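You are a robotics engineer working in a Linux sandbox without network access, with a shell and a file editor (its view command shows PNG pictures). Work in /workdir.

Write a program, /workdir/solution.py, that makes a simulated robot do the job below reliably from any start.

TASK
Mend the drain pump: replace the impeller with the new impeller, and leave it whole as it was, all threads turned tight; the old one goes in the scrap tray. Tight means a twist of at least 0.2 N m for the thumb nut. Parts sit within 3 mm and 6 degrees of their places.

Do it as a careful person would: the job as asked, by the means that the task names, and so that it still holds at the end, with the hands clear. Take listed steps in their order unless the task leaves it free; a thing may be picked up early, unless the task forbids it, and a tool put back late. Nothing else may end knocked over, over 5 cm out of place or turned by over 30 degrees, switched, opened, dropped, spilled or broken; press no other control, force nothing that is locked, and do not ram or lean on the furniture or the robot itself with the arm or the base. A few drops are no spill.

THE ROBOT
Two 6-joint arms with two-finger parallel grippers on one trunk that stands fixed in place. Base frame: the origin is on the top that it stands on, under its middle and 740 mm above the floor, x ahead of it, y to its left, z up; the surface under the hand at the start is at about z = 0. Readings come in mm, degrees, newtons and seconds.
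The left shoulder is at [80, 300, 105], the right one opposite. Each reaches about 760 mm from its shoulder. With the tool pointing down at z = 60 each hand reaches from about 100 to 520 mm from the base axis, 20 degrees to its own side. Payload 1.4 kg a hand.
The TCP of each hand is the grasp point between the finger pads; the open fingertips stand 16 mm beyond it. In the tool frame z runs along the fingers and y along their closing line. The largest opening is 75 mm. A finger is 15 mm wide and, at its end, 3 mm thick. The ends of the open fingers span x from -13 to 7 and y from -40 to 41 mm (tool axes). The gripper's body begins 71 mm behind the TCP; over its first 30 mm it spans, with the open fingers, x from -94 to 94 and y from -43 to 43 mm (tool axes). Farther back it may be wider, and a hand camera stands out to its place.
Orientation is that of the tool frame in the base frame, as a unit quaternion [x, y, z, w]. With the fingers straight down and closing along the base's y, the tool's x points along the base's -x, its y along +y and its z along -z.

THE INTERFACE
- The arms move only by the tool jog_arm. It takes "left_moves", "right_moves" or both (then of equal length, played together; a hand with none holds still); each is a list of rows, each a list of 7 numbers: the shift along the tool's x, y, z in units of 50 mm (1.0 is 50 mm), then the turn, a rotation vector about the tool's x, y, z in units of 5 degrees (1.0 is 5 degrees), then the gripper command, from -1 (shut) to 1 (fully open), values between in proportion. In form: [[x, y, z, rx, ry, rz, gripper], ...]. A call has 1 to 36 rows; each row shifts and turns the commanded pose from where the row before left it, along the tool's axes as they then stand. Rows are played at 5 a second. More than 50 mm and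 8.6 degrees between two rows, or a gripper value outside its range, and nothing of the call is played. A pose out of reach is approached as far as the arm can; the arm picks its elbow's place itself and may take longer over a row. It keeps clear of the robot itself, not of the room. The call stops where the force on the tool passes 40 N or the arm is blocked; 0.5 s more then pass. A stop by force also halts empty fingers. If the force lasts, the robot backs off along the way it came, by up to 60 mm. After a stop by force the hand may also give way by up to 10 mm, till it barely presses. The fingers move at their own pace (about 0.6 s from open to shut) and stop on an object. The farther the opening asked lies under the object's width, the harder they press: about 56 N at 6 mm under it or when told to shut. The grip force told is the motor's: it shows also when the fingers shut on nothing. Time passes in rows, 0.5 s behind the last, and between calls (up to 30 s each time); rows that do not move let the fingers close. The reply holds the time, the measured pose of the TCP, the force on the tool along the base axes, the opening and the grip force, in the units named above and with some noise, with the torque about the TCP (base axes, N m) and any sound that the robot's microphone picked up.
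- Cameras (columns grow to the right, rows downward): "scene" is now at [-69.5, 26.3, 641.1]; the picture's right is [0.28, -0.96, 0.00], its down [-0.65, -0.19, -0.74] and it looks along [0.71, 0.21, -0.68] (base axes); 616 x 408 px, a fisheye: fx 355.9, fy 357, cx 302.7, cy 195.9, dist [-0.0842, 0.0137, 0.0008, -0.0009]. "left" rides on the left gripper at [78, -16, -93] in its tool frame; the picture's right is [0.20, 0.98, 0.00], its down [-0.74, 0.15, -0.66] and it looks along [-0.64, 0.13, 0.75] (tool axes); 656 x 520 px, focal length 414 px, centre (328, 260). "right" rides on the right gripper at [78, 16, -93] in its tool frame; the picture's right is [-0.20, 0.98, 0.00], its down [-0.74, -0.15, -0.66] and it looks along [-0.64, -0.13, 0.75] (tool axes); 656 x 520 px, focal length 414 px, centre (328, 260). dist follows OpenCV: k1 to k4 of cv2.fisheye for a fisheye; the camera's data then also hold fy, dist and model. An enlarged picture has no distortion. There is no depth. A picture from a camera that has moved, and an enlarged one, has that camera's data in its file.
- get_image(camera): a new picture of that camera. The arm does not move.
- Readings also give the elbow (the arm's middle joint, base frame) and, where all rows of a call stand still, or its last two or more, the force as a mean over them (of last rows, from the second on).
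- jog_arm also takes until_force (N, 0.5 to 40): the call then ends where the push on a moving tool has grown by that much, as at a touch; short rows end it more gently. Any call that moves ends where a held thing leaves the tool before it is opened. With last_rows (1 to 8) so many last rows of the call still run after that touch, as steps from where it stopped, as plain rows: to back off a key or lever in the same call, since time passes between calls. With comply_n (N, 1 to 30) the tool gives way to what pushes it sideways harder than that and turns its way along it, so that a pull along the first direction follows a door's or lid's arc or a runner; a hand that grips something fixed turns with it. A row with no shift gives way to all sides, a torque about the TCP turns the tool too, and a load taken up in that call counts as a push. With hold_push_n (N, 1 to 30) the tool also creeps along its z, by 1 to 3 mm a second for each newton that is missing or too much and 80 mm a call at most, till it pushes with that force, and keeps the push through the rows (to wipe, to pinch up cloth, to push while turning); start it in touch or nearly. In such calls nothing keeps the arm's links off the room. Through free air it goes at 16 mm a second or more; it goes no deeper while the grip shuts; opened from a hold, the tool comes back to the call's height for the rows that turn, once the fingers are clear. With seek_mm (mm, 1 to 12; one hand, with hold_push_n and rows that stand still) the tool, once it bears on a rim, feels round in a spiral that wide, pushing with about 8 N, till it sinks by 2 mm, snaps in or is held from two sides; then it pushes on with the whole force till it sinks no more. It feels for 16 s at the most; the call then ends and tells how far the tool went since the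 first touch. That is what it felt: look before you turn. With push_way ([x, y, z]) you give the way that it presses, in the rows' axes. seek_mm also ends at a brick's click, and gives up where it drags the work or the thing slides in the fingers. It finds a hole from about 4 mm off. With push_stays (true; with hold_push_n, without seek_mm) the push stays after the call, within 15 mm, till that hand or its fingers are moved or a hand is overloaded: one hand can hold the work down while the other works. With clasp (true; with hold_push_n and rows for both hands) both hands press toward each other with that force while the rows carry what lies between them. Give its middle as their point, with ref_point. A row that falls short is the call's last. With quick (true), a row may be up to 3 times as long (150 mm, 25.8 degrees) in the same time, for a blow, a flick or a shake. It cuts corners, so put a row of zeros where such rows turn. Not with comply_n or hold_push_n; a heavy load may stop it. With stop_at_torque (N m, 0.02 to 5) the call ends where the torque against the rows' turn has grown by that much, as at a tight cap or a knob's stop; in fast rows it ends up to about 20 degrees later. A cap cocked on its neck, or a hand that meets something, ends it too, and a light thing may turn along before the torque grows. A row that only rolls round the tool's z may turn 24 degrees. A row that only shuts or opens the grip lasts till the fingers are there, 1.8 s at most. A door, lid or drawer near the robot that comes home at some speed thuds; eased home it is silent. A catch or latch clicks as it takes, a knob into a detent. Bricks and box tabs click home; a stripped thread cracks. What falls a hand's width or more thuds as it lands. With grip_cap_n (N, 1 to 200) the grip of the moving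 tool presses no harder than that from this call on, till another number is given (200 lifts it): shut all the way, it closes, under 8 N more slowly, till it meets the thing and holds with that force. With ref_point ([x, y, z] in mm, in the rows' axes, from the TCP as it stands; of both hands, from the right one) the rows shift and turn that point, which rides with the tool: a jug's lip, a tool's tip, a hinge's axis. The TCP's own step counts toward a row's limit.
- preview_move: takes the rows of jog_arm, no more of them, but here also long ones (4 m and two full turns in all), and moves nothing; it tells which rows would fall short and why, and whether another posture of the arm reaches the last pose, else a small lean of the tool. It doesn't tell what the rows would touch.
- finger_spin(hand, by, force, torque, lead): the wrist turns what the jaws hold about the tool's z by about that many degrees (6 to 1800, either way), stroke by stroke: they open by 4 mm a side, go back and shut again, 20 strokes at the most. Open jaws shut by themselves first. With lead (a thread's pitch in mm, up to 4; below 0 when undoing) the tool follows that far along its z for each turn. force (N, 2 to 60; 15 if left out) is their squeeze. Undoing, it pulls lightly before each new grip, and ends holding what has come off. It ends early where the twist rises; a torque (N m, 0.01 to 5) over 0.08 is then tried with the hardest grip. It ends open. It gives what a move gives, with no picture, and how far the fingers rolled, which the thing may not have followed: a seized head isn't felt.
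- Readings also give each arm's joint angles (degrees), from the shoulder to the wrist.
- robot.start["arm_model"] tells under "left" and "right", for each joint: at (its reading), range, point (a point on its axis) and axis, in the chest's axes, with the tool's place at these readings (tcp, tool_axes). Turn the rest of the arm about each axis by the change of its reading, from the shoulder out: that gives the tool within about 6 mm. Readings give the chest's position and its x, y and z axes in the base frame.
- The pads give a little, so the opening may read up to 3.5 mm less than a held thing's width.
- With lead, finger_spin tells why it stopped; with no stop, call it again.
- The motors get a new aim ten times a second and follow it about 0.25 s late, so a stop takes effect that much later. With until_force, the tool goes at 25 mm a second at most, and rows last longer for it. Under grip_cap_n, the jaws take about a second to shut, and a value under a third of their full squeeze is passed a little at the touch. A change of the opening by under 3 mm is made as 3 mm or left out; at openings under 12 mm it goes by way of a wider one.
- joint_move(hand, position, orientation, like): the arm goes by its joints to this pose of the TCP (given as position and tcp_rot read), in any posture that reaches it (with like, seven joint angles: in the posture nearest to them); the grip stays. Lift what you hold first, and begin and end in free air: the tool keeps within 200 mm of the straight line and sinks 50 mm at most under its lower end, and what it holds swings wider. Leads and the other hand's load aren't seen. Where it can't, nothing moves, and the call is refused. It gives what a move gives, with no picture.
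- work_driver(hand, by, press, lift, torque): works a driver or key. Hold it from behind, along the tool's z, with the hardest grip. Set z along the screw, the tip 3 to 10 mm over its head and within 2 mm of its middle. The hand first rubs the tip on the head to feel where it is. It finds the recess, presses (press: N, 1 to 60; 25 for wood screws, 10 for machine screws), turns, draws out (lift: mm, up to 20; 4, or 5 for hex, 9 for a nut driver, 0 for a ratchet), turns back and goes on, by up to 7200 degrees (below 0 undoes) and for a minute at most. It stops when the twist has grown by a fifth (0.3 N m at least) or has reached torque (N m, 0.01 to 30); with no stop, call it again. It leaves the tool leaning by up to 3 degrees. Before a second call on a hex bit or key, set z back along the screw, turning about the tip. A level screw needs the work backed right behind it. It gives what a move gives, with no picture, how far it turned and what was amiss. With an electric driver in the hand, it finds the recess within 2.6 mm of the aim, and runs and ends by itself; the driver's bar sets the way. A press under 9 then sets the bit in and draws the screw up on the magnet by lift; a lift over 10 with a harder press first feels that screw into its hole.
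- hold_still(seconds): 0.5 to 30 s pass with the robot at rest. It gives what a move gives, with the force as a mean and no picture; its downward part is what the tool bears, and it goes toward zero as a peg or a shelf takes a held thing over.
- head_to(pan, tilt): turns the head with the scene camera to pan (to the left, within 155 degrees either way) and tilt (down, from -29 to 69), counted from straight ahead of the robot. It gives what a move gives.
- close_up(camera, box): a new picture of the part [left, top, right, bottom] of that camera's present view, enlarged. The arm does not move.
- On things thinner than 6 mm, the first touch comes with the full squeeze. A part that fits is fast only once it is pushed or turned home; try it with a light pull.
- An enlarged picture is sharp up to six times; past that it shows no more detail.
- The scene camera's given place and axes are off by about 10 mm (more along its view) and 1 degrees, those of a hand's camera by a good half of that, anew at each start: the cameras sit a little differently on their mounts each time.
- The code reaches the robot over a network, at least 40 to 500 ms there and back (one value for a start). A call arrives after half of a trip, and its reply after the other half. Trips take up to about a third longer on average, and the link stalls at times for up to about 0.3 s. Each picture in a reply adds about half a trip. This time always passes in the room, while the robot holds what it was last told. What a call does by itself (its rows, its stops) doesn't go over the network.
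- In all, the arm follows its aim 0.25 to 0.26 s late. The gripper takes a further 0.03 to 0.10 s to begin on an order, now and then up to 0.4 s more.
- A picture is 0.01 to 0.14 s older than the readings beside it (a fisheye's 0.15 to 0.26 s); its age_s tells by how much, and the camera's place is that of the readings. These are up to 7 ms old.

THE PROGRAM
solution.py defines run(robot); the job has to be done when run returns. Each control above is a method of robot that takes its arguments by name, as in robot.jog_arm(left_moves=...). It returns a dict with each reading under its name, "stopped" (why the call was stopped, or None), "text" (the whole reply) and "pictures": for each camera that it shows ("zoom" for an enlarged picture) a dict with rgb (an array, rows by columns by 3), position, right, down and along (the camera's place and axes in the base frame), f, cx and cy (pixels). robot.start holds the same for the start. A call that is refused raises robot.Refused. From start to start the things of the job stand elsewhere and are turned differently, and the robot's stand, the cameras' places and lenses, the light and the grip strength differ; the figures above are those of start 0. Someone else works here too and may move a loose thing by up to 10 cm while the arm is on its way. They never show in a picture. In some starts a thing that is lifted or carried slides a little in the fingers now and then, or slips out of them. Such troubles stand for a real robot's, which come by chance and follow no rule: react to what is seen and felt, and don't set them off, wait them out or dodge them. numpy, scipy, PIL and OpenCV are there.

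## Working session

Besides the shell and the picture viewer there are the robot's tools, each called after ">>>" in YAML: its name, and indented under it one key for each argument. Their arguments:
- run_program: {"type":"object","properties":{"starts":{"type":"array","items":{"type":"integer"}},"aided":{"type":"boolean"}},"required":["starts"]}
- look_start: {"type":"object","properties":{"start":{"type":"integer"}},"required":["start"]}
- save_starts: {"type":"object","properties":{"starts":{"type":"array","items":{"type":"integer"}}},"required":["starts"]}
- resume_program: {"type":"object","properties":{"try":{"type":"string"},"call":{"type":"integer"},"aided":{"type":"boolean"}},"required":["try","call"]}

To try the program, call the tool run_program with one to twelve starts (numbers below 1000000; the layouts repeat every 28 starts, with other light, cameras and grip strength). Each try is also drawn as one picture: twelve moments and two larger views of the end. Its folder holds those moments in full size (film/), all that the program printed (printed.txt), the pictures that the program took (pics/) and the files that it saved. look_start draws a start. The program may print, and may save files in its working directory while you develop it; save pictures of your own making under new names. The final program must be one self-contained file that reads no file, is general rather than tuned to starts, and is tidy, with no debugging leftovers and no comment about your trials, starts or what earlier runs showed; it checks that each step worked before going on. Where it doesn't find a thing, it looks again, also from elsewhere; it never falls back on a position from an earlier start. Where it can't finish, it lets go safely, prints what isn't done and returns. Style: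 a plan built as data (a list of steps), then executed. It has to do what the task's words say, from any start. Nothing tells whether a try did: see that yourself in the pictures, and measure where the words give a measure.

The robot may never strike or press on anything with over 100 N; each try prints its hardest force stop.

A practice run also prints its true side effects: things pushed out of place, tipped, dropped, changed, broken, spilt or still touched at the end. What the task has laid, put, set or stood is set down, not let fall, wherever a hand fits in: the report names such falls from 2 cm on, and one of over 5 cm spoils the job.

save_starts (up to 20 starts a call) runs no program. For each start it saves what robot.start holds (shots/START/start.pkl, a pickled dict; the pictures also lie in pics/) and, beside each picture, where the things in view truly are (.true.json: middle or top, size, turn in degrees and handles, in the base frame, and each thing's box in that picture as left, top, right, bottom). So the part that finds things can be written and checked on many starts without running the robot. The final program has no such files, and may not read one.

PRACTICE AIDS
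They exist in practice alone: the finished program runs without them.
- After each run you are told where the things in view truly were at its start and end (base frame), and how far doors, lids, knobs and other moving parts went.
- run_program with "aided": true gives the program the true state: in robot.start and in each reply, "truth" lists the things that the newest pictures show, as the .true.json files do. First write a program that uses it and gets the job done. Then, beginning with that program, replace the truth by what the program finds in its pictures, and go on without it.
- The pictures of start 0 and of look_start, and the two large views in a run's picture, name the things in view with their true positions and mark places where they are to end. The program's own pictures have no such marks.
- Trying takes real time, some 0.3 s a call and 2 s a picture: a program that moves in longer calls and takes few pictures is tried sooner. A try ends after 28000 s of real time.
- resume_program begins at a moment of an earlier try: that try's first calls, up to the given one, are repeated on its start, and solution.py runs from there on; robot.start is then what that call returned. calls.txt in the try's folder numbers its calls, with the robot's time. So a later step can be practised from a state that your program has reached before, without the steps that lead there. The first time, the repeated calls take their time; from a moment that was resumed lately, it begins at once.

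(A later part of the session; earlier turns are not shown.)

```bash
cd /workdir; cat mk.sh; wc -l src/*.py dev/*.py; cat src/10_geometry.py
```

```text
#!/bin/bash
# mk.sh exp.py : src + debug + experiment
cd /workdir; cat src/*.py dev/dbg.py "$@" > solution.py
   146 src/10_geometry.py
   135 src/20_shapes.py
   226 src/30_vision.py
   144 src/40_arm.py
   126 src/50_things.py
   181 src/60_bench.py
    29 dev/base0.py
    34 dev/bundle.py
    58 dev/bundle2.py
     7 dev/calls.py
    58 dev/dbg.py
    23 dev/e1.py
    25 dev/e10.py
     9 dev/e11.py
    10 dev/e12.py
    15 dev/e13.py
    22 dev/e14.py
    15 dev/e15.py
    12 dev/e16.py
    11 dev/e17.py
    27 dev/e18.py
    17 dev/e19.py
    21 dev/e2.py
    17 dev/e3.py
    22 dev/e4.py
    13 dev/e5.py
    21 dev/e6.py
    23 dev/e7.py
    27 dev/e8.py
    19 dev/e9.py
    30 dev/fitguard.py
    18 dev/fric.py
    19 dev/hdr.py
    29 dev/kin.py
    21 dev/lib.py
    12 dev/model0.py
    45 dev/stiff.py
    44 dev/t_plan.py
    29 dev/t_spots.py
    12 dev/vis0.py
   136 dev/vis1.py
    43 dev/x0.py
  1931 total
"""Mend the drain pump: swap its impeller, scrap the old one, and close it up tight.

Lengths are in mm and angles in degrees. A pose is a 4 x 4 matrix.
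"""
from collections import namedtuple
from functools import lru_cache
from itertools import product

import cv2
import numpy as np
from scipy.spatial.transform import Rotation


class Trouble(Exception):
    """A step did not work."""


# ---------------------------------------------------------------- geometry

def rx(angle):
    c, s = np.cos(np.radians(angle)), np.sin(np.radians(angle))
    return np.array([[1, 0, 0], [0, c, -s], [0, s, c]])


def ry(angle):
    c, s = np.cos(np.radians(angle)), np.sin(np.radians(angle))
    return np.array([[c, 0, s], [0, 1, 0], [-s, 0, c]])


def rz(angle):
    c, s = np.cos(np.radians(angle)), np.sin(np.radians(angle))
    return np.array([[c, -s, 0], [s, c, 0], [0, 0, 1]])


def frame(R=np.eye(3), p=(0, 0, 0)):
    T = np.eye(4)
    T[:3, :3], T[:3, 3] = R, p
    return T


def shift(x=0, y=0, z=0):
    return frame(p=(x, y, z))


def inv(T):
    return frame(T[:3, :3].T, -T[:3, :3].T @ T[:3, 3])


def act(T, points):
    return np.asarray(points, float) @ T[:3, :3].T + T[:3, 3]


def twist(v):
    return frame(Rotation.from_rotvec(v[3:], degrees=True).as_matrix(), v[:3])


def untwist(T):
    return np.r_[T[:3, 3], Rotation.from_matrix(T[:3, :3]).as_rotvec(degrees=True)]


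def norm(v, axis=None):
    return np.linalg.norm(v, axis=axis)


def wrap(angle, period=360):
    return (angle + period / 2) % period - period / 2


def heading(T):
    return np.degrees(np.arctan2(T[1, 0], T[0, 0]))


def lean(T):
    """The angle between a pose's z and the upright."""
    return np.degrees(np.arccos(np.clip(T[2, 2], -1, 1)))


def standing(xy, yaw=0, z=0):
    return frame(rz(yaw), (xy[0], xy[1], z))


def pointing_down(p, yaw, tilt=0):
    """A tool pose; with a tilt the fingers point away from the hand's camera."""
    return frame(rz(yaw) @ np.diag([-1., 1, -1]) @ ry(-tilt), p)


def between(A, B, mm, degrees=6):
    """Poses along the straight way from A to B, without A."""
    v = untwist(inv(A) @ B)
    n = int(np.ceil(max(norm(v[:3]) / mm, norm(v[3:]) / degrees, 1e-6)))
    return [A @ twist(v * (i + 1) / n) for i in range(n)]


# -------------------------------------------------------------- kinematics

SIDE = {'left': 1, 'right': -1}
LIMITS = np.array([[-148, 173], [-88, 118], [2, 175], [-88, 88], [2, 178], [-118, 118]], float)
UPPER_ARM, FOREARM, FOREARM_BEND, WRIST = 264.0, 252.24, 13.76, 74.0
WRIST_TO_TCP = np.array([44.2, 0, 166.2])


def arm_root(side):
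    return np.array([60., 300 * SIDE[side], 105])


def arm_chain(side, q):
    """The tool's pose, and the places of shoulder, elbow and both wrist joints."""
    s = SIDE[side]
    R = rz(-s * q[0])
    joints = [arm_root(side) + R @ [20, 0, 0]]
    links = (0, 0, UPPER_ARM), ry(-FOREARM_BEND) @ [0, 0, FOREARM], (0, 0, WRIST)
    for angle, link in zip(q[1:4], links):
        R = R @ ry(angle)
        joints.append(joints[-1] + R @ link)
    R = R @ rx(-s * (q[4] - 90)) @ rz(-s * q[5])
    return frame(R, joints[-1] + R @ WRIST_TO_TCP), np.array(joints)


def forward(side, q):
    return arm_chain(side, q)[0]


def inverse(side, T):
    """Joint angles for a tool pose; beyond reach, the elbow's angle is out of range."""
    s, R = SIDE[side], T[:3, :3]
    w = T[:3, 3] - R @ WRIST_TO_TCP - arm_root(side)
    swing = np.degrees(np.arctan2(w[1], w[0]))
    R = rz(-swing) @ R
    yaw = np.degrees(np.arcsin(np.clip(-R[1, 2], -1, 1)))
    pitch = np.degrees(np.arctan2(R[0, 2], R[2, 2])) % 360
    R = rx(-yaw) @ ry(-pitch) @ R
    roll = np.degrees(np.arctan2(R[1, 0], R[0, 0]))
    out = np.hypot(w[0], w[1]) - 20 - WRIST * np.sin(np.radians(pitch))
    up = w[2] - WRIST * np.cos(np.radians(pitch))
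    c = (out ** 2 + up ** 2 - UPPER_ARM ** 2 - FOREARM ** 2) / (2 * UPPER_ARM * FOREARM)
    bend = np.arccos(c) if abs(c) <= 1 else -1.
    shoulder = np.degrees(np.arctan2(out, up) - np.arctan2(FOREARM * np.sin(bend), UPPER_ARM + FOREARM * c))
    elbow = np.degrees(bend) + FOREARM_BEND
    return np.array([-s * swing, shoulder, elbow, pitch - shoulder - elbow, 90 - s * yaw, -s * roll])


def joint_room(q):
    """How far the nearest joint is from its end."""
    return min((q - LIMITS[:, 0]).min(), (LIMITS[:, 1] - q).min())
```

```bash
cd /workdir; cat src/20_shapes.py src/30_vision.py
```

```text
# ------------------------------------------------------------------ shapes

Solid = namedtuple('Solid', 'round colour R centre half')
ROD_AXES = {'x': ry(90), 'y': rx(-90), 'z': np.eye(3)}


def rod(colour, radius, low, high, at=(0, 0), axis='z'):
    centre = np.insert(np.array(at, float), 'xyz'.index(axis), (low + high) / 2)
    return Solid(True, colour, ROD_AXES[axis], centre, np.array([radius, radius, (high - low) / 2]))


def block(colour, x, y, z, R=np.eye(3)):
    spans = np.array([x, y, z], float)
    return Solid(False, colour, R, R @ spans.mean(1), (spans[:, 1] - spans[:, 0]) / 2)


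def strut(a, b, radius):
    """A rod from one point to another."""
    way = np.subtract(b, a)
    R = rz(np.degrees(np.arctan2(way[1], way[0]))) @ ry(np.degrees(np.arccos(way[2] / norm(way))))
    return Solid(True, 'robot', R, np.add(a, b) / 2, np.array([radius, radius, norm(way) / 2]))


def both(size):
    return -size, size


def hole(radius, z, at=(0, 0)):
    return rod('black', radius, z, z + .05, at)


def moved(shape, T):
    return [s._replace(R=T[:3, :3] @ s.R, centre=act(T, s.centre)) for s in shape]


def bounds(shape):
    """The lowest and highest x, y and z of a shape."""
    corners = np.array([s.centre + way * (abs(s.R) @ s.half) for s in shape for way in both(1)])
    return np.c_[corners.min(0), corners.max(0)]


def impeller(colour):
    vanes = [block(colour, both(18.5), both(1), (0, 12), rz(angle)) for angle in (0, 60, 120)]
    return [rod(colour, 18.9, 0, 1.8), rod(colour, 7.2, 0, 23.8), *vanes]


# Each shape stands on z = 0, with the line of the pump's two studs along x.
STUD, STUD_TOP, SHAFT_TOP = 46, 138, 79
BASE = [
    block('slate', both(75), both(49.9), (0, 4.5)),
    block('black', both(29.9), both(22.1), (4.5, 33)),
    block('copper', both(18), (22, 42.8), (8.7, 39.6)),
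    rod('black', 17, 33, 52.5),
    rod('black', 32.9, 52.5, 59.1),
    block('black', both(55.2), both(10.1), (53.6, 58.7)),
    rod('red', 29.1, 59.1, 64.1),
    hole(23.2, 64.1),
    rod('steel', 2.9, 64.1, 77.3),
    *[rod('steel', 4, 4.5, 6.2, (x, y)) for x in both(65.5) for y in both(40.2)],
    *[rod('steel', 2.6, 58.7, 137.1, (x, 0)) for x in both(STUD)]]
VOLUTE = [
    rod('grey', 27.9, 0, 30),
    block('grey', both(40), both(1.5), (0, 30)),
    rod('grey', 9.3, 0, 65.7, (18.5, 13.6), 'x'),
    *[rod('grey', 8, 0, 30, (x, 0)) for x in both(STUD)],
    *[hole(3.4, 30, (x, 0)) for x in both(STUD)],
    hole(9.2, 30)]
CHAMBER = [
    rod('blue', 27.6, 0, 26.1),
    block('blue', both(40), both(1.5), (0, 28.7)),
    rod('blue', 9.4, -67.5, 0, (-18.2, 14.2), 'x'),
    rod('black', 20.4, 26.1, 29.9),
    block('black', both(2.8), both(17.8), (29.9, 33.4)),
    *[rod('blue', 8, 0, 29.9, (x, 0)) for x in both(STUD)],
    *[hole(3.4, 29.9, (x, 0)) for x in both(STUD)]]
NUT = [rod('brass', 12.7, 5.4, 15), rod('brass', 7.1, 0, 5.4), hole(3, 15)]
TRAY, TRAY_FLOOR = [block('red', both(55), both(50), (0, 21))], 4
LEAFLET = [block('white', both(210), (0, 2), (0, 306), rx(-30)), block('white', both(210), (4, 193), (0, 2))]

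# What the robot keeps its hands out of: the mast, its foot and the feet of the arms.
STAND = [
    strut((33, 0, 0), (-188, 0, 600), 28),
    rod('robot', 60, -50, 70, (-8, 0)),
    *[rod('robot', 67, -50, 135, (60, y)) for y in both(300)],
    *[rod('robot', 52, y - 110, y + 110, (60, 25), 'y') for y in both(300)]]

# The outer front edge and the inner back edge of a finger; y counts from its pad.
FINGER_EDGES = (
    np.array([[5.4, 3.53, 14], [5.38, 4.59, 8], [5.4, 6.01, 0], [5.32, 7.45, -8], [5.62, 10.31, -16],
              [5.56, 14.6, -26], [5.6, 18.75, -36], [5.54, 22.99, -46]]),
    np.array([[-9.17, .06, 14], [-21.84, .37, 0], [-34.64, 1.33, -14], [-47.53, 2.17, -28]]))


# ------------------------------------------------------------ keeping clear

class Obstacles:
    def __init__(self, solids):
        self.round, _, self.R, self.centre, self.half = (np.array(column) for column in zip(*solids))

    def gaps(self, balls):
        """How far each ball, given as x, y, z and radius, is from the nearest solid."""
        p = abs((balls[:, :3] - self.centre[:, None]) @ self.R)
        p[self.round, :, 0] = p[self.round, :, 1] = norm(p[self.round, :, :2], 2)
        d = p - self.half[:, None]
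        d[self.round, :, 1] = -np.inf
        return (norm(np.maximum(d, 0), 2) + np.minimum(d.max(2), 0)).min(0) - balls[:, 3]


@lru_cache(None)
def hand_balls(side, opening):
    """Balls that fill a hand and its camera, in the tool's frame."""
    balls = [(x, y, -92, 22) for x in (-74, -44, -14) for y in both(22)]
    balls += [(-44, 0, -130, 45), (20, 0, -92, 22), (52, -10 * SIDE[side], -95, 22), (87, -18 * SIDE[side], -104, 24)]
    balls += [(x, y, -63, 6) for x in range(-100, 1, 20) for y in both(opening / 2 + 19)]
    for z, thickness in (16, 3), (8, 5), (0, 6), (-10, 8), (-22, 12), (-36, 18), (-52, 24):
        back, r = -7 - .9 * (17 - z), thickness / 2
        balls += [(x, y, z, r) for x in np.linspace(back + r, 5.4 - r, int(2 - back / 14)) for y in both(opening / 2 + r)]
    return np.array(balls, float)


def arm_balls(side, q, hand):
    """The balls of a hand, followed by those of its arm, and the places of the arm's joints."""
    T, joints = arm_chain(side, q)
    along = np.array([.65, 1, 1.25, 1.5, 1.75, 2, 3])
    links = [np.interp(along, range(4), column) for column in joints.T]
    return np.r_[np.c_[act(T, hand[:, :3]), hand[:, 3]], np.c_[(*links, [40, 55, 42, 40, 40, 48, 42])]], joints


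def arm_solids(side, q):
    T, joints = arm_chain(side, q)
    links = [strut(a + .15 * (a - b), b + .15 * (b - a), 48) for a, b in zip(joints[:-1], joints[1:])]
    return [*links, *moved([block('robot', (-105, 110), both(55), (-150, -60)),
                            block('robot', (-70, 6), both(60), (-60, 18))], T)]


# ------------------------------------------------ fitting shapes to pictures

Edges = namedtuple('Edges', 'points pixels normals weights')
Fit = namedtuple('Fit', 'pose cov score count')


class Picture:
    """A picture without distortion. Poses given to it are in its camera's frame."""

    def __init__(self, data, scale=1):
        self.rgb = cv2.resize(data['rgb'], None, fx=scale, fy=scale, interpolation=cv2.INTER_AREA)
        self.f, self.centre = data['f'] * scale, np.array([data['cx'], data['cy']]) * scale - .5
        self.size = np.array(self.rgb.shape[1::-1])
        U, _, V = np.linalg.svd(np.c_[data['right'], data['down'], data['along']])
        self.camera = frame(U @ V, data['position'])
        self.hidden = np.zeros(self.rgb.shape[:2], np.uint8)
        root = np.sqrt(cv2.GaussianBlur(self.rgb.astype(np.float32), (0, 0), .7) + 8)
        grey = root.mean(2, keepdims=True)
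        self.tones = np.concatenate([grey, 1.2 * (root - grey)], 2)
        self.ridge_maps = None

    def project(self, points):
        return points[..., :2] / np.maximum(points[..., 2:], 1) * self.f + self.centre

    def rays(self, pixels):
        return np.c_[(pixels - self.centre) / self.f, np.ones(len(pixels))]

    def hide(self, points, margin):
        """Leave the hull of these points out of all fits."""
        hull = cv2.convexHull(self.project(points).clip(-5000, 5000).astype(np.int32))
        cv2.fillConvexPoly(self.hidden, hull, 1)
        cv2.polylines(self.hidden, [hull], True, 1, 2 * margin)

    def shows(self, pixels):
        inside = ((pixels > 4) & (pixels < self.size - 5)).all(1)
        u, v = pixels[inside].round().astype(int).T
        inside[inside] = self.hidden[v, u] == 0
        return inside

    def cast(self, bodies, pixels):
        """Depth, solid's number and face normal of the first thing under each pixel."""
        rays = self.rays(pixels)
        depth, which, normal = np.full(len(rays), 1e9), np.full(len(rays), -1), np.zeros((len(rays), 3))
        for k, (solid, T) in enumerate((s, T) for shape, T in bodies for s in shape):
            R = T[:3, :3] @ solid.R
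            o, d = -(act(T, solid.centre) @ R) / solid.half, rays @ R / solid.half
            d[abs(d) < 1e-12] = 1e-12
            a, b = (-1 - o) / d, (1 - o) / d
            near, far = np.minimum(a, b), np.maximum(a, b)
            if solid.round:
                A, B = d[:, 0] ** 2 + d[:, 1] ** 2, d[:, :2] @ o[:2]
                D = B * B - A * (o[:2] @ o[:2] - 1)
                root = np.sqrt(np.maximum(D, 0))
                near[:, 0] = near[:, 1] = np.where(D > 0, (-B - root) / A, 1e9)
                far[:, 0] = far[:, 1] = (root - B) / A
            t = near.max(1)
            hit = np.flatnonzero((t < far.min(1)) & (t > 0) & (t < depth))
            face = near[hit].argmax(1)
            n = np.eye(3)[face] * -np.sign(d[hit])
            if solid.round:
                n = np.where(face[:, None] < 2, (o + t[hit, None] * d[hit]) * [1, 1, 0], n)
            depth[hit], which[hit], normal[hit] = t[hit], k, n @ R.T
        return depth, which, normal

    def across(self, T, points, tangents):
        """Pixels and edge normals of points, and whether their edge is seen from its side."""
        seen = act(T, points)
        pixels = self.project(seen)
        step = self.project(act(T, points + .1 * tangents)) - pixels
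        length = norm(step, 1) + 1e-9
        return pixels, step[:, ::-1] * [1, -1] / length[:, None], (seen[:, 2] > 20) & (length * seen[:, 2] > .02 * self.f)

    def edges(self, shape, T, others=(), gap=3.5):
        """The edges of a shape that should show, every few pixels."""
        step = gap * norm(act(T, shape[0].centre)) / self.f
        lines = [outline(solid, inv(T)[:3, 3], step) for solid in shape]
        points, tangents = (np.vstack(part) for part in zip(*lines))
        owner = np.repeat(np.arange(len(shape)), [len(p) for p, _ in lines])
        pixels, normals, ok = self.across(T, points, tangents)
        ok &= self.shows(pixels)
        points, owner, pixels, normals = points[ok], owner[ok], pixels[ok], normals[ok]
        bodies = [(shape, T), *others]
        beside = pixels + np.array([-2.5, -.3, .3, 2.5])[:, None, None] * normals
        depth, which, face = self.cast(bodies, beside.reshape(-1, 2))
        depth, which, face = depth.reshape(4, -1), which.reshape(4, -1), face.reshape(4, -1, 3)
        colour = np.array([s.colour for body in bodies for s in body[0]] + [''])[which]
        crease = ((face[:-1] * face[1:]).sum(2) < .6) & (which[:-1] >= 0) & (which[1:] >= 0)
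        contrast = colour[:-1] != colour[1:]
        ok = (which[1:3] == owner).any(0) & (depth[1:3].min(0) > act(T, points)[:, 2] - 2.5)
        ok &= ~(crease | contrast)[::2].any(0)
        ok &= contrast[1] | ((crease[1] | (abs(depth[1] - depth[2]) > 4)) & (colour[1] != 'black'))
        return Edges(points[ok], pixels[ok], normals[ok], np.where(contrast[1], 1, .5)[ok])

    def match(self, edges, reach):
        """For each edge point the nearest strong change of tone across it, and its strength."""
        steps = np.arange(-reach - 2, reach + 2.01, .5)
        along, profile = edges.normals[:, ::-1] * [1, -1], 0
        for k in (-1.2, 0, 1.2):
            at = ((edges.pixels + k * along)[:, None] + steps[:, None] * edges.normals[:, None]).astype(np.float32)
            profile = profile + cv2.remap(self.tones, at, None, cv2.INTER_LINEAR, borderMode=cv2.BORDER_REPLICATE) / 3
        change, steps = norm(profile[:, 4:] - profile[:, :-4], 2), steps[3:-3]
        before, here, after = change[:, :-2], change[:, 1:-1], change[:, 2:]
        merit = ((here >= after) & (here > before)) * np.minimum(here, 2) * np.exp(-.5 * (steps / (.8 * reach)) ** 2)
        best = np.arange(len(merit)), merit.argmax(1)
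        a, b, c = before[best], here[best], after[best]
        offset = steps[best[1]] + .25 * np.clip((a - c) / np.minimum(a - 2 * b + c, -1e-6), -1, 1)
        return edges.pixels + offset[:, None] * edges.normals, (merit[best] > 0) * np.clip((b - .25) / .75, 0, 1)

    def ridges(self):
        """Half-size maps of edge strength, for eight directions."""
        if self.ridge_maps is None:
            soft = cv2.GaussianBlur(self.tones, (0, 0), 1.2)
            gx, gy = cv2.Sobel(soft, -1, 1, 0) / 8, cv2.Sobel(soft, -1, 0, 1) / 8
            maps = []
            for angle in np.arange(8) * np.pi / 8:
                c, s = np.float32([np.cos(angle), np.sin(angle)])
                m = np.clip(norm(gx * c + gy * s, 2) - 1.5 * norm(gy * c - gx * s, 2), 0, .35) * (self.hidden == 0)
                m = cv2.GaussianBlur(cv2.dilate(m, np.ones((3, 3))), (0, 0), 1.5)[::2, ::2]
                maps.append(m - .7 * cv2.blur(m, (15, 15)))
            self.ridge_maps = np.array(maps)
        return self.ridge_maps

    def slide(self, edges, T, reach, scales):
        """Votes and poses, got by sliding and scaling the edges over the picture."""
        k, pad = int(reach / 2), 40
        maps = np.pad(self.ridges(), ((0, 0), (k + pad, k + pad), (k + pad, k + pad)))
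        way = np.round(np.arctan2(edges.normals[:, 1], edges.normals[:, 0]) / np.pi * 8).astype(int) % 8
        middle = act(T, edges.points.mean(0))
        for scale in scales:
            scaled = frame(p=middle * (1 / scale - 1)) @ T
            at = (self.project(act(scaled, edges.points)) / 2).round().astype(int) + pad
            at = at.clip(0, np.array(maps.shape[:0:-1]) - 2 * k - 1)
            votes = sum(w * maps[a, v:v + 2 * k + 1, u:u + 2 * k + 1] for (u, v), a, w in zip(at, way, edges.weights))
            v, u = np.unravel_index(votes.argmax(), votes.shape)
            step = np.array([u - k, v - k]) * 2 * middle[2] / scale / self.f
            yield votes.max() / np.sqrt(edges.weights.sum()), shift(*step) @ scaled

    def refine(self, edges_at, expected, cov, T, reaches):
        """Pull a pose onto the picture's edges; cov tells how far it may be from the expected one."""
        trust = np.linalg.inv(cov)
        for reach in reaches:
            edges = edges_at(T)
            if len(edges.points) < 12:
                return Fit(expected, cov, 0, 0)
            goals, strength = self.match(edges, reach)
            strength = strength * edges.weights
            for _ in range(4):
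                seen = act(T, edges.points)
                miss = ((goals - self.project(seen)) * edges.normals).sum(1)
                slope = np.c_[edges.normals, -(edges.normals * seen[:, :2]).sum(1) / seen[:, 2]]
                slope = slope * (self.f / seen[:, 2:]) @ T[:3, :3]
                J = np.c_[slope, np.radians(np.cross(edges.points, slope))]
                w = strength / (1 + (miss / max(.6, reach / 3)) ** 2) ** 2 / 3
                H = J.T @ (J * w[:, None]) + trust
                T = T @ twist(np.linalg.solve(H, J.T @ (w * miss) - trust @ untwist(inv(expected) @ T)))
        return Fit(T, np.linalg.inv(H), (strength * (abs(miss) < 1)).sum() / edges.weights.sum(), len(miss))

    def fit(self, edges_at, expected, cov, wide=0, scales=(.89, .925, .96, 1, 1.04, 1.08, 1.12), turns=(0,)):
        """The best pose near the expected one, or within so many pixels of it at one of these turns."""
        slid = []
        for guess in [expected @ frame(rz(turn)) for turn in turns if wide]:
            edges = edges_at(guess)
            if len(edges.points) >= 12:
                slid += [(votes, guess, T) for votes, T in self.slide(edges, guess, wide, scales)]
        starts = [(0, expected, expected), *sorted(slid, key=lambda start: -start[0])[:4]]
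        return max((self.refine(edges_at, guess, cov, T, (10, 8, 6, 4, 3, 2)) for _, guess, T in starts),
                   key=lambda fit: fit.score)


def outline(solid, eye, step):
    """Points and tangents on a solid's edges and silhouettes."""
    points, tangents = [], []

    def line(through, axis):
        n = max(1, int(2 * solid.half[axis] / step))
        row = np.tile(np.array(through, float), (n, 1))
        row[:, axis] = (np.arange(n) + .5) / n * 2 - 1
        points.append(row)
        tangents.append(np.tile(np.eye(3)[axis], (n, 1)))

    if solid.round:
        a = np.linspace(0, 2 * np.pi, max(10, int(2 * np.pi * solid.half[0] / step)), endpoint=False)
        for end in both(1):
            points.append(np.c_[np.cos(a), np.sin(a), np.full(len(a), end)])
            tangents.append(np.c_[-np.sin(a), np.cos(a), 0 * a])
        x, y, _ = (eye - solid.centre) @ solid.R / solid.half
        if np.hypot(x, y) > 1:
            for a in np.arctan2(y, x) + np.array(both(np.arccos(1 / np.hypot(x, y)))):
                line((np.cos(a), np.sin(a), 0), 2)
    else:
        for axis in range(3):
            for u in both(1):
                for v in both(1):
                    line(np.insert([u, v], axis, 0), axis)
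    return np.vstack(points) * solid.half @ solid.R.T + solid.centre, np.vstack(tangents) @ solid.R.T


def finger_edges(picture, T, width):
    """The silhouettes of both fingers, as their own camera sees them."""
    points, tangents = [], []
    for side in both(1):
        for line in FINGER_EDGES:
            line = (line + [0, width / 2, 0]) * [1, side, 1]
            for a, b in zip(line[:-1], line[1:]):
                n = int(abs(a[2] - b[2]) / 1.5)
                points.append(a + (np.arange(n)[:, None] + .5) / n * (b - a))
                tangents.append(np.tile((b - a) / norm(b - a), (n, 1)))
    points = np.vstack(points)
    pixels, normals, ok = picture.across(T, points, np.vstack(tangents))
    ok &= picture.shows(pixels) & ((points[:, 0] > 0) | (np.sign(points[:, 1]) * inv(T)[1, 3] < width / 2 - 6))
    return Edges(points[ok], pixels[ok], normals[ok], np.ones(ok.sum()))


def hide_gripper(picture, T, width):
    tip = [[5.4, 0, 17], [-7, 0, 17], [5.4, 3, 17], [5.4, 7.5, -8], [5.4, 0, -8], [-29, 1, -8]]
    root = [[5.4, 7.5, -8], [5.4, 0, -8], [-29, 1, -8], [5.5, 26, -52], [5.5, 26, -70], [5.5, 2, -70], [-78, 4, -60]]
    for side in both(1):
        for hull in (tip, root):
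            picture.hide(act(T, (np.array(hull) + [0, width / 2, 0]) * [1, side, 1]), 4)
    picture.hide(act(T, [[x, y, z] for x in (-100, 4) for y in both(62) for z in (-57, -75)]), 4)


def spread(*deviations):
    return np.diag(np.square(np.array(deviations, float)))
```

```bash
cd /workdir; cat src/40_arm.py src/50_things.py
```

```text
# --------------------------------------------------------------------- arms

OPEN = 75


class Arm:
    """One soft arm. Its true joint angles are its readings plus offsets that its camera keeps up to date."""

    def __init__(self, robot, side):
        self.robot, self.side, self.opening = robot, side, OPEN
        self.offsets, self.doubt = np.zeros(6), spread(1.2, 1.5, 1.5, 2.5, 2, 2.5)
        self.friction = np.array([.35, .4, .4, .65, .55, .4])
        self.sag, self.push = np.zeros(6), np.zeros(6)
        self.q, self.heard = None, ''
        self.note(robot.start)
        self.command = forward(side, self.q)
        self.mount = inv(self.command) @ Picture(robot.start['pictures'][side]).camera
        self.eye = self.mount

    def note(self, reply):
        R = Rotation.from_quat(reply[self.side + '_tcp_rot']).as_matrix()
        q = inverse(self.side, frame(R, reply[self.side + '_position']))
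        if self.q is not None:
            moved = norm(q - self.q)
            self.doubt = self.doubt + spread(.5, .6, .6, .7, .6, .7) * min(1, .03 + moved / 40)
        self.q, self.width, self.angles = q, reply[self.side + '_width'], list(reply[self.side + '_joint angles'])
        self.force, self.moment = np.array(reply[self.side + '_force']), np.array(reply[self.side + '_moment'])
        self.heard += str(reply.get('heard', ''))
        return reply

    @property
    def pose(self):
        return forward(self.side, self.q + self.offsets)

    def joints(self, T):
        """The readings at which the tool truly has this pose."""
        return inverse(self.side, T) - self.offsets

    def rows(self, aims, mm=45, degrees=8.3):
        rows, grip = [], float(np.clip(self.opening / OPEN * 2 - 1, -1, 1))
        for aim in aims:
            for T in between(self.command, aim, mm, degrees):
                rows.append([*(untwist(inv(self.command) @ T) / [50, 50, 50, 5, 5, 5]).tolist(), grip])
                self.command = T
        return rows

    def jog(self, rows, **options):
        """Play rows. Returns False if a stop that was asked for cut them short."""
        for i in range(0, len(rows), 36):
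            reply = self.note(self.robot.jog_arm(**{self.side + '_moves': rows[i:i + 36]}, **options))
            if reply['stopped'] or 'out of reach' in reply['text']:
                self.resume_command()
                if 'stop_at_torque' in options and reply['stopped']:
                    return False
                raise Trouble(f"the {self.side} arm was stopped ({reply['stopped'] or 'out of reach'})")
        return True

    def follow(self, path, wait=0, **options):
        """Go through joint readings, leading each joint by what its friction holds back."""
        aims, last = [self.command] * wait, self.q
        for q in path:
            self.push = self.friction * np.clip((q - last) / .15, -1, 1)
            aim = np.clip(q + self.sag + self.push, LIMITS[:, 0] + .3, LIMITS[:, 1] - .3)
            aims.append(forward(self.side, aim))
            last = q
        return self.jog(self.rows(aims, *((60, 25) if options.get('quick') else ())), **options)

    def line(self, T, mm=15):
        """Move the tool straight to a pose, by so many mm a row."""
        self.follow([self.joints(P) for P in between(self.pose, T, mm)])

    def nudge(self, T):
        """Correct a small miss."""
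        error = self.joints(T) - self.q
        way = np.sign(error) * (abs(error) > .05)
        self.push = np.where(way == np.sign(self.push), self.push + .8 * error, .7 * way * self.friction)
        self.jog(self.rows([forward(self.side, self.joints(T) + self.sag + self.push)]))

    def lower(self, T, give=5, beyond=20):
        """Go down toward a pose until the tool stays behind its aim. Returns its height over the pose."""
        aim = start = self.pose[2, 3] - T[2, 3]
        while aim > -beyond and self.pose[2, 3] - T[2, 3] - aim < give:
            aim -= 10 if 16 < aim < start - 10 else 4
            self.follow([self.joints(shift(z=aim) @ T)])
        return self.pose[2, 3] - T[2, 3]

    def pull(self, most):
        """Aim ever higher, by so many mm at most. Tells whether the tool came along."""
        start = self.pose
        for aim in range(9, most + 1, 5):
            self.follow([self.joints(shift(z=aim) @ start)])
            if self.pose[2, 3] - start[2, 3] > aim / 3:
                return True
        self.relax()
        return False

    def relax(self):
        """Stop pressing on whatever the tool touches."""
        self.push = np.zeros(6)
        self.jog(self.rows([forward(self.side, self.q + self.sag)]))

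    def fingers(self, opening):
        self.opening = opening
        self.jog(self.rows([self.command]))

    def resume_command(self):
        """Make the commanded pose known again, after a call that moved it by itself."""
        self.command, self.push = forward(self.side, self.q + self.sag), np.zeros(6)
        self.note(self.robot.joint_move(
            hand=self.side, like=self.angles, position=self.command[:3, 3].tolist(),
            orientation=Rotation.from_matrix(self.command[:3, :3]).as_quat().tolist()))

    def look(self):
        picture = Picture(self.robot.get_image(camera=self.side)['pictures'][self.side])
        picture.camera = self.pose @ self.eye
        hide_gripper(picture, inv(self.eye), self.width)
        return picture

    def find_eye(self):
        """Measure where the camera sits on the hand, from the fingers in its picture."""
        picture = Picture(self.robot.get_image(camera=self.side)['pictures'][self.side])
        fit = picture.fit(lambda T: finger_edges(picture, T, self.width), inv(self.mount),
                          spread(8, 8, 8, .4, .4, .4), 70, np.arange(.84, 1.19, .03))
        if fit.score > .7:
            self.eye = inv(fit.pose)
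        return fit.score > .7

    def sight(self, picture, shape, place, others=(), wide=0, slack=np.zeros((6, 6))):
        """Correct the joint offsets by a shape, and its place as far as slack allows. Returns the fit and the place."""
        def view(offsets):
            return inv(forward(self.side, self.q + offsets) @ self.eye) @ place
        expected = view(self.offsets)
        J = np.array([untwist(inv(expected) @ view(self.offsets + .01 * e)) / .01 for e in np.eye(6)]).T
        prior = J @ self.doubt @ J.T + slack
        fit = picture.fit(lambda T: picture.edges(shape, T, others), expected, prior, wide)
        if fit.score > .5:
            place = place @ twist(slack @ np.linalg.solve(prior, untwist(inv(expected) @ fit.pose)))
            picture.camera = place @ inv(fit.pose)
            self.offsets = inverse(self.side, picture.camera @ inv(self.eye)) - self.q
            gain = np.linalg.solve(prior, J @ self.doubt).T
            self.doubt = self.doubt - gain @ (prior - fit.cov) @ gain.T
        return fit, place


# ------------------------------------------------------------------- things

# The height of the fingertips over a thing's foot, its width there, the opening
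# to come with, and the tool's headings from which it can be held.
Grasp = namedtuple('Grasp', 'tips width opening turns')
ALL_ROUND = range(0, 360, 10)

# The patch of colour that gives a thing away.
Cue = namedtuple('Cue', 'rgb height radius alone', defaults=[1.6])


class Thing:
    """A thing that stands on the table, sits on the pump or is held by an arm."""

    def __init__(self, name, shape, cue, period=360, grasp=None, seat=None):
        self.name, self.shape, self.cue, self.period, self.grasp, self.seat = name, shape, cue, period, grasp, seat
        self.box = bounds([solid for solid in shape if bounds([solid])[2, 1] > 10])
        self.radius = abs(bounds(shape)[:2]).max()
        self.on = self.at = None

    def put(self, at, on=None):
        self.at, self.on = at, on

    def lose(self):
        self.put(None)

    @property
    def pose(self):
        return self.on.pose @ self.at if self.on else self.at

    def tool(self, yaw, tilt):
        """The tool's pose for holding the thing, in the thing's frame."""
        T = pointing_down((0, 0, 0), yaw, tilt)
        pad, tip = act(T, (-4, 0, 12)), act(T, [(5.4, 0, 18), (-7, 0, 18)])[:, 2].min()
        return shift(-pad[0], -pad[1], self.grasp.tips - tip) @ T

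    def balls(self):
        """Points all over the thing's box, in the frame of what carries it."""
        grid = list(product(*(np.linspace(low, high, 3) for low, high in self.box)))
        return np.c_[act(self.at, grid), np.zeros(len(grid))]


def the_things():
    blue, white = (20, 45, 97), (140, 145, 145)
    nut = NUT, Cue((186, 165, 70), 12, 12), 10, Grasp(4.5, 25.4, 42, ALL_ROUND)
    hub = Grasp(13.5, 14.4, 32, ALL_ROUND)
    things = [
        Thing('pump', BASE, Cue(blue, 115, 28)),
        Thing('scrap tray', TRAY, Cue((100, 26, 28), 10, 45), 180),
        Thing('leaflet', LEAFLET, Cue(white, 100, 150, 0), 120),
        Thing('new impeller', impeller('white'), Cue(white, 10, 17), 60, hub, shift(z=64)),
        Thing('old impeller', impeller('brown'), Cue((95, 75, 50), 10, 17), 60, hub, shift(z=64)),
        Thing('volute', VOLUTE, Cue((115, 120, 125), 22, 28), 360, Grasp(7, 55.8, 75, (0, 180)), shift(z=65)),
        Thing('lint chamber', CHAMBER, Cue(blue, 22, 28), 360, Grasp(7, 55.2, 75, (0, 180)), shift(z=95)),
        Thing('first thumb nut', *nut, shift(-STUD, 0, 125)),
        Thing('second thumb nut', *nut, shift(STUD, 0, 125))]
    return {thing.name: thing for thing in things}


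# -------------------------------------------------------------- looking round

def log_colour(rgb):
    """Brightness, red over green and blue over green."""
    return np.log(np.add(rgb, 12.)) @ [[1 / 3, 1, 0], [1 / 3, -1, -1], [1 / 3, 0, 1]]


class View:
    """A whole picture of any camera, in which to look for things on the table."""

    def __init__(self, robot, name, pose=None):
        self.robot, self.name = robot, name
        self.data = robot.get_image(camera=name)['pictures'][name]
        self.camera = Picture(self.data).camera if pose is None else pose
        self.size = np.array(self.data['rgb'].shape[1::-1])

    def pixels(self, points):
        data, p = self.data, act(inv(self.camera), points)
        off = norm(p[..., :2], -1) + 1e-9
        angle = np.minimum(np.arctan2(off, p[..., 2]), 1.3)
        far = angle * np.polyval([*data['dist'][::-1], 1], angle ** 2) if 'dist' in data else np.tan(angle)
        return p[..., :2] * (far / off)[..., None] * [data['f'], data.get('fy', data['f'])] + [data['cx'], data['cy']]

    def spots(self, cue, known):
        """The places, likeliest first, where a colour stands out; known solids count for little."""
        covered = np.zeros(self.size[::-1], np.uint8)
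        for solid in known:
            hull = cv2.convexHull(self.pixels(outline(solid, self.camera[:3, 3], 20)[0]).astype(np.int32))
            cv2.fillConvexPoly(covered, hull, 1)
        wanted = log_colour(cue.rgb)
        tolerance = np.array([.7, *[.13 + .3 * norm(wanted[1:])] * 2])
        like = np.exp(-np.square((log_colour(self.data['rgb']) - wanted) / tolerance).sum(2))
        like *= 1 - .85 * cv2.dilate(covered, np.ones((13, 13)))
        step = max(cue.radius / 5, 3)
        x, y = np.meshgrid(np.arange(-350, 600, step), np.arange(-600, 600, step))
        points = np.dstack([x, y, np.full_like(x, cue.height)])
        like = cv2.remap(like.astype(np.float32), self.pixels(points).astype(np.float32) - .5, None, cv2.INTER_LINEAR)
        patch, around = (cv2.GaussianBlur(like, (0, 0), size * cue.radius / step, borderType=cv2.BORDER_CONSTANT)
                         for size in (.6, 1.8))
        merit = patch - cue.alone * around
        peaks = (merit == cv2.dilate(merit, np.ones((7, 7)))) & (merit > .015)
        return points[peaks][np.argsort(-merit[peaks])]

    def close_up(self, point, radius):
        half = min(radius / norm(point - self.camera[:3, 3]) * self.data['f'], self.size.min() / 2)
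        middle = self.pixels(point).clip(half, self.size - half)
        box = [int(value) for value in (*(middle - half), *(middle + half))]
        return self.robot.close_up(camera=self.name, box=box)['pictures']['zoom']

    def examine(self, thing, shape, spot, known):
        """The score and the place of a shape that stands on the table near a spot."""
        data, eye = self.close_up(spot, thing.radius + 40 + thing.cue.radius), self.camera[:3, 3]
        if thing.shape is LEAFLET:
            data = dict(data, rgb=cv2.morphologyEx(data['rgb'], cv2.MORPH_CLOSE, np.ones((5, 5))))
        others, away = [(known, inv(self.camera))], spot - eye
        place = standing(spot, np.degrees(np.arctan2(away[1], away[0])) - 90)
        rough = Picture(data, min(1, 70 * norm(away) / thing.radius / data['f']))
        for picture, reach, scales, turns in (
                (rough, 40 + thing.cue.radius, (1,), np.arange(-thing.period / 2, thing.period / 2, 10)),
                (Picture(data), 8 + thing.radius / 8, (.975, 1, 1.025), np.arange(0, thing.period / 2 + 1, 90))):
            fit = picture.fit(lambda T: picture.edges(shape, T, others), inv(self.camera) @ place,
                              spread(25, 25, 15, 2, 2, 10), reach * picture.f / norm(away), scales, turns)
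            T = self.camera @ fit.pose
            place = standing(eye + (T[:3, 3] - eye) * eye[2] / (eye[2] - T[2, 3]), heading(T))
        return fit.score * (fit.count > 40), place
```

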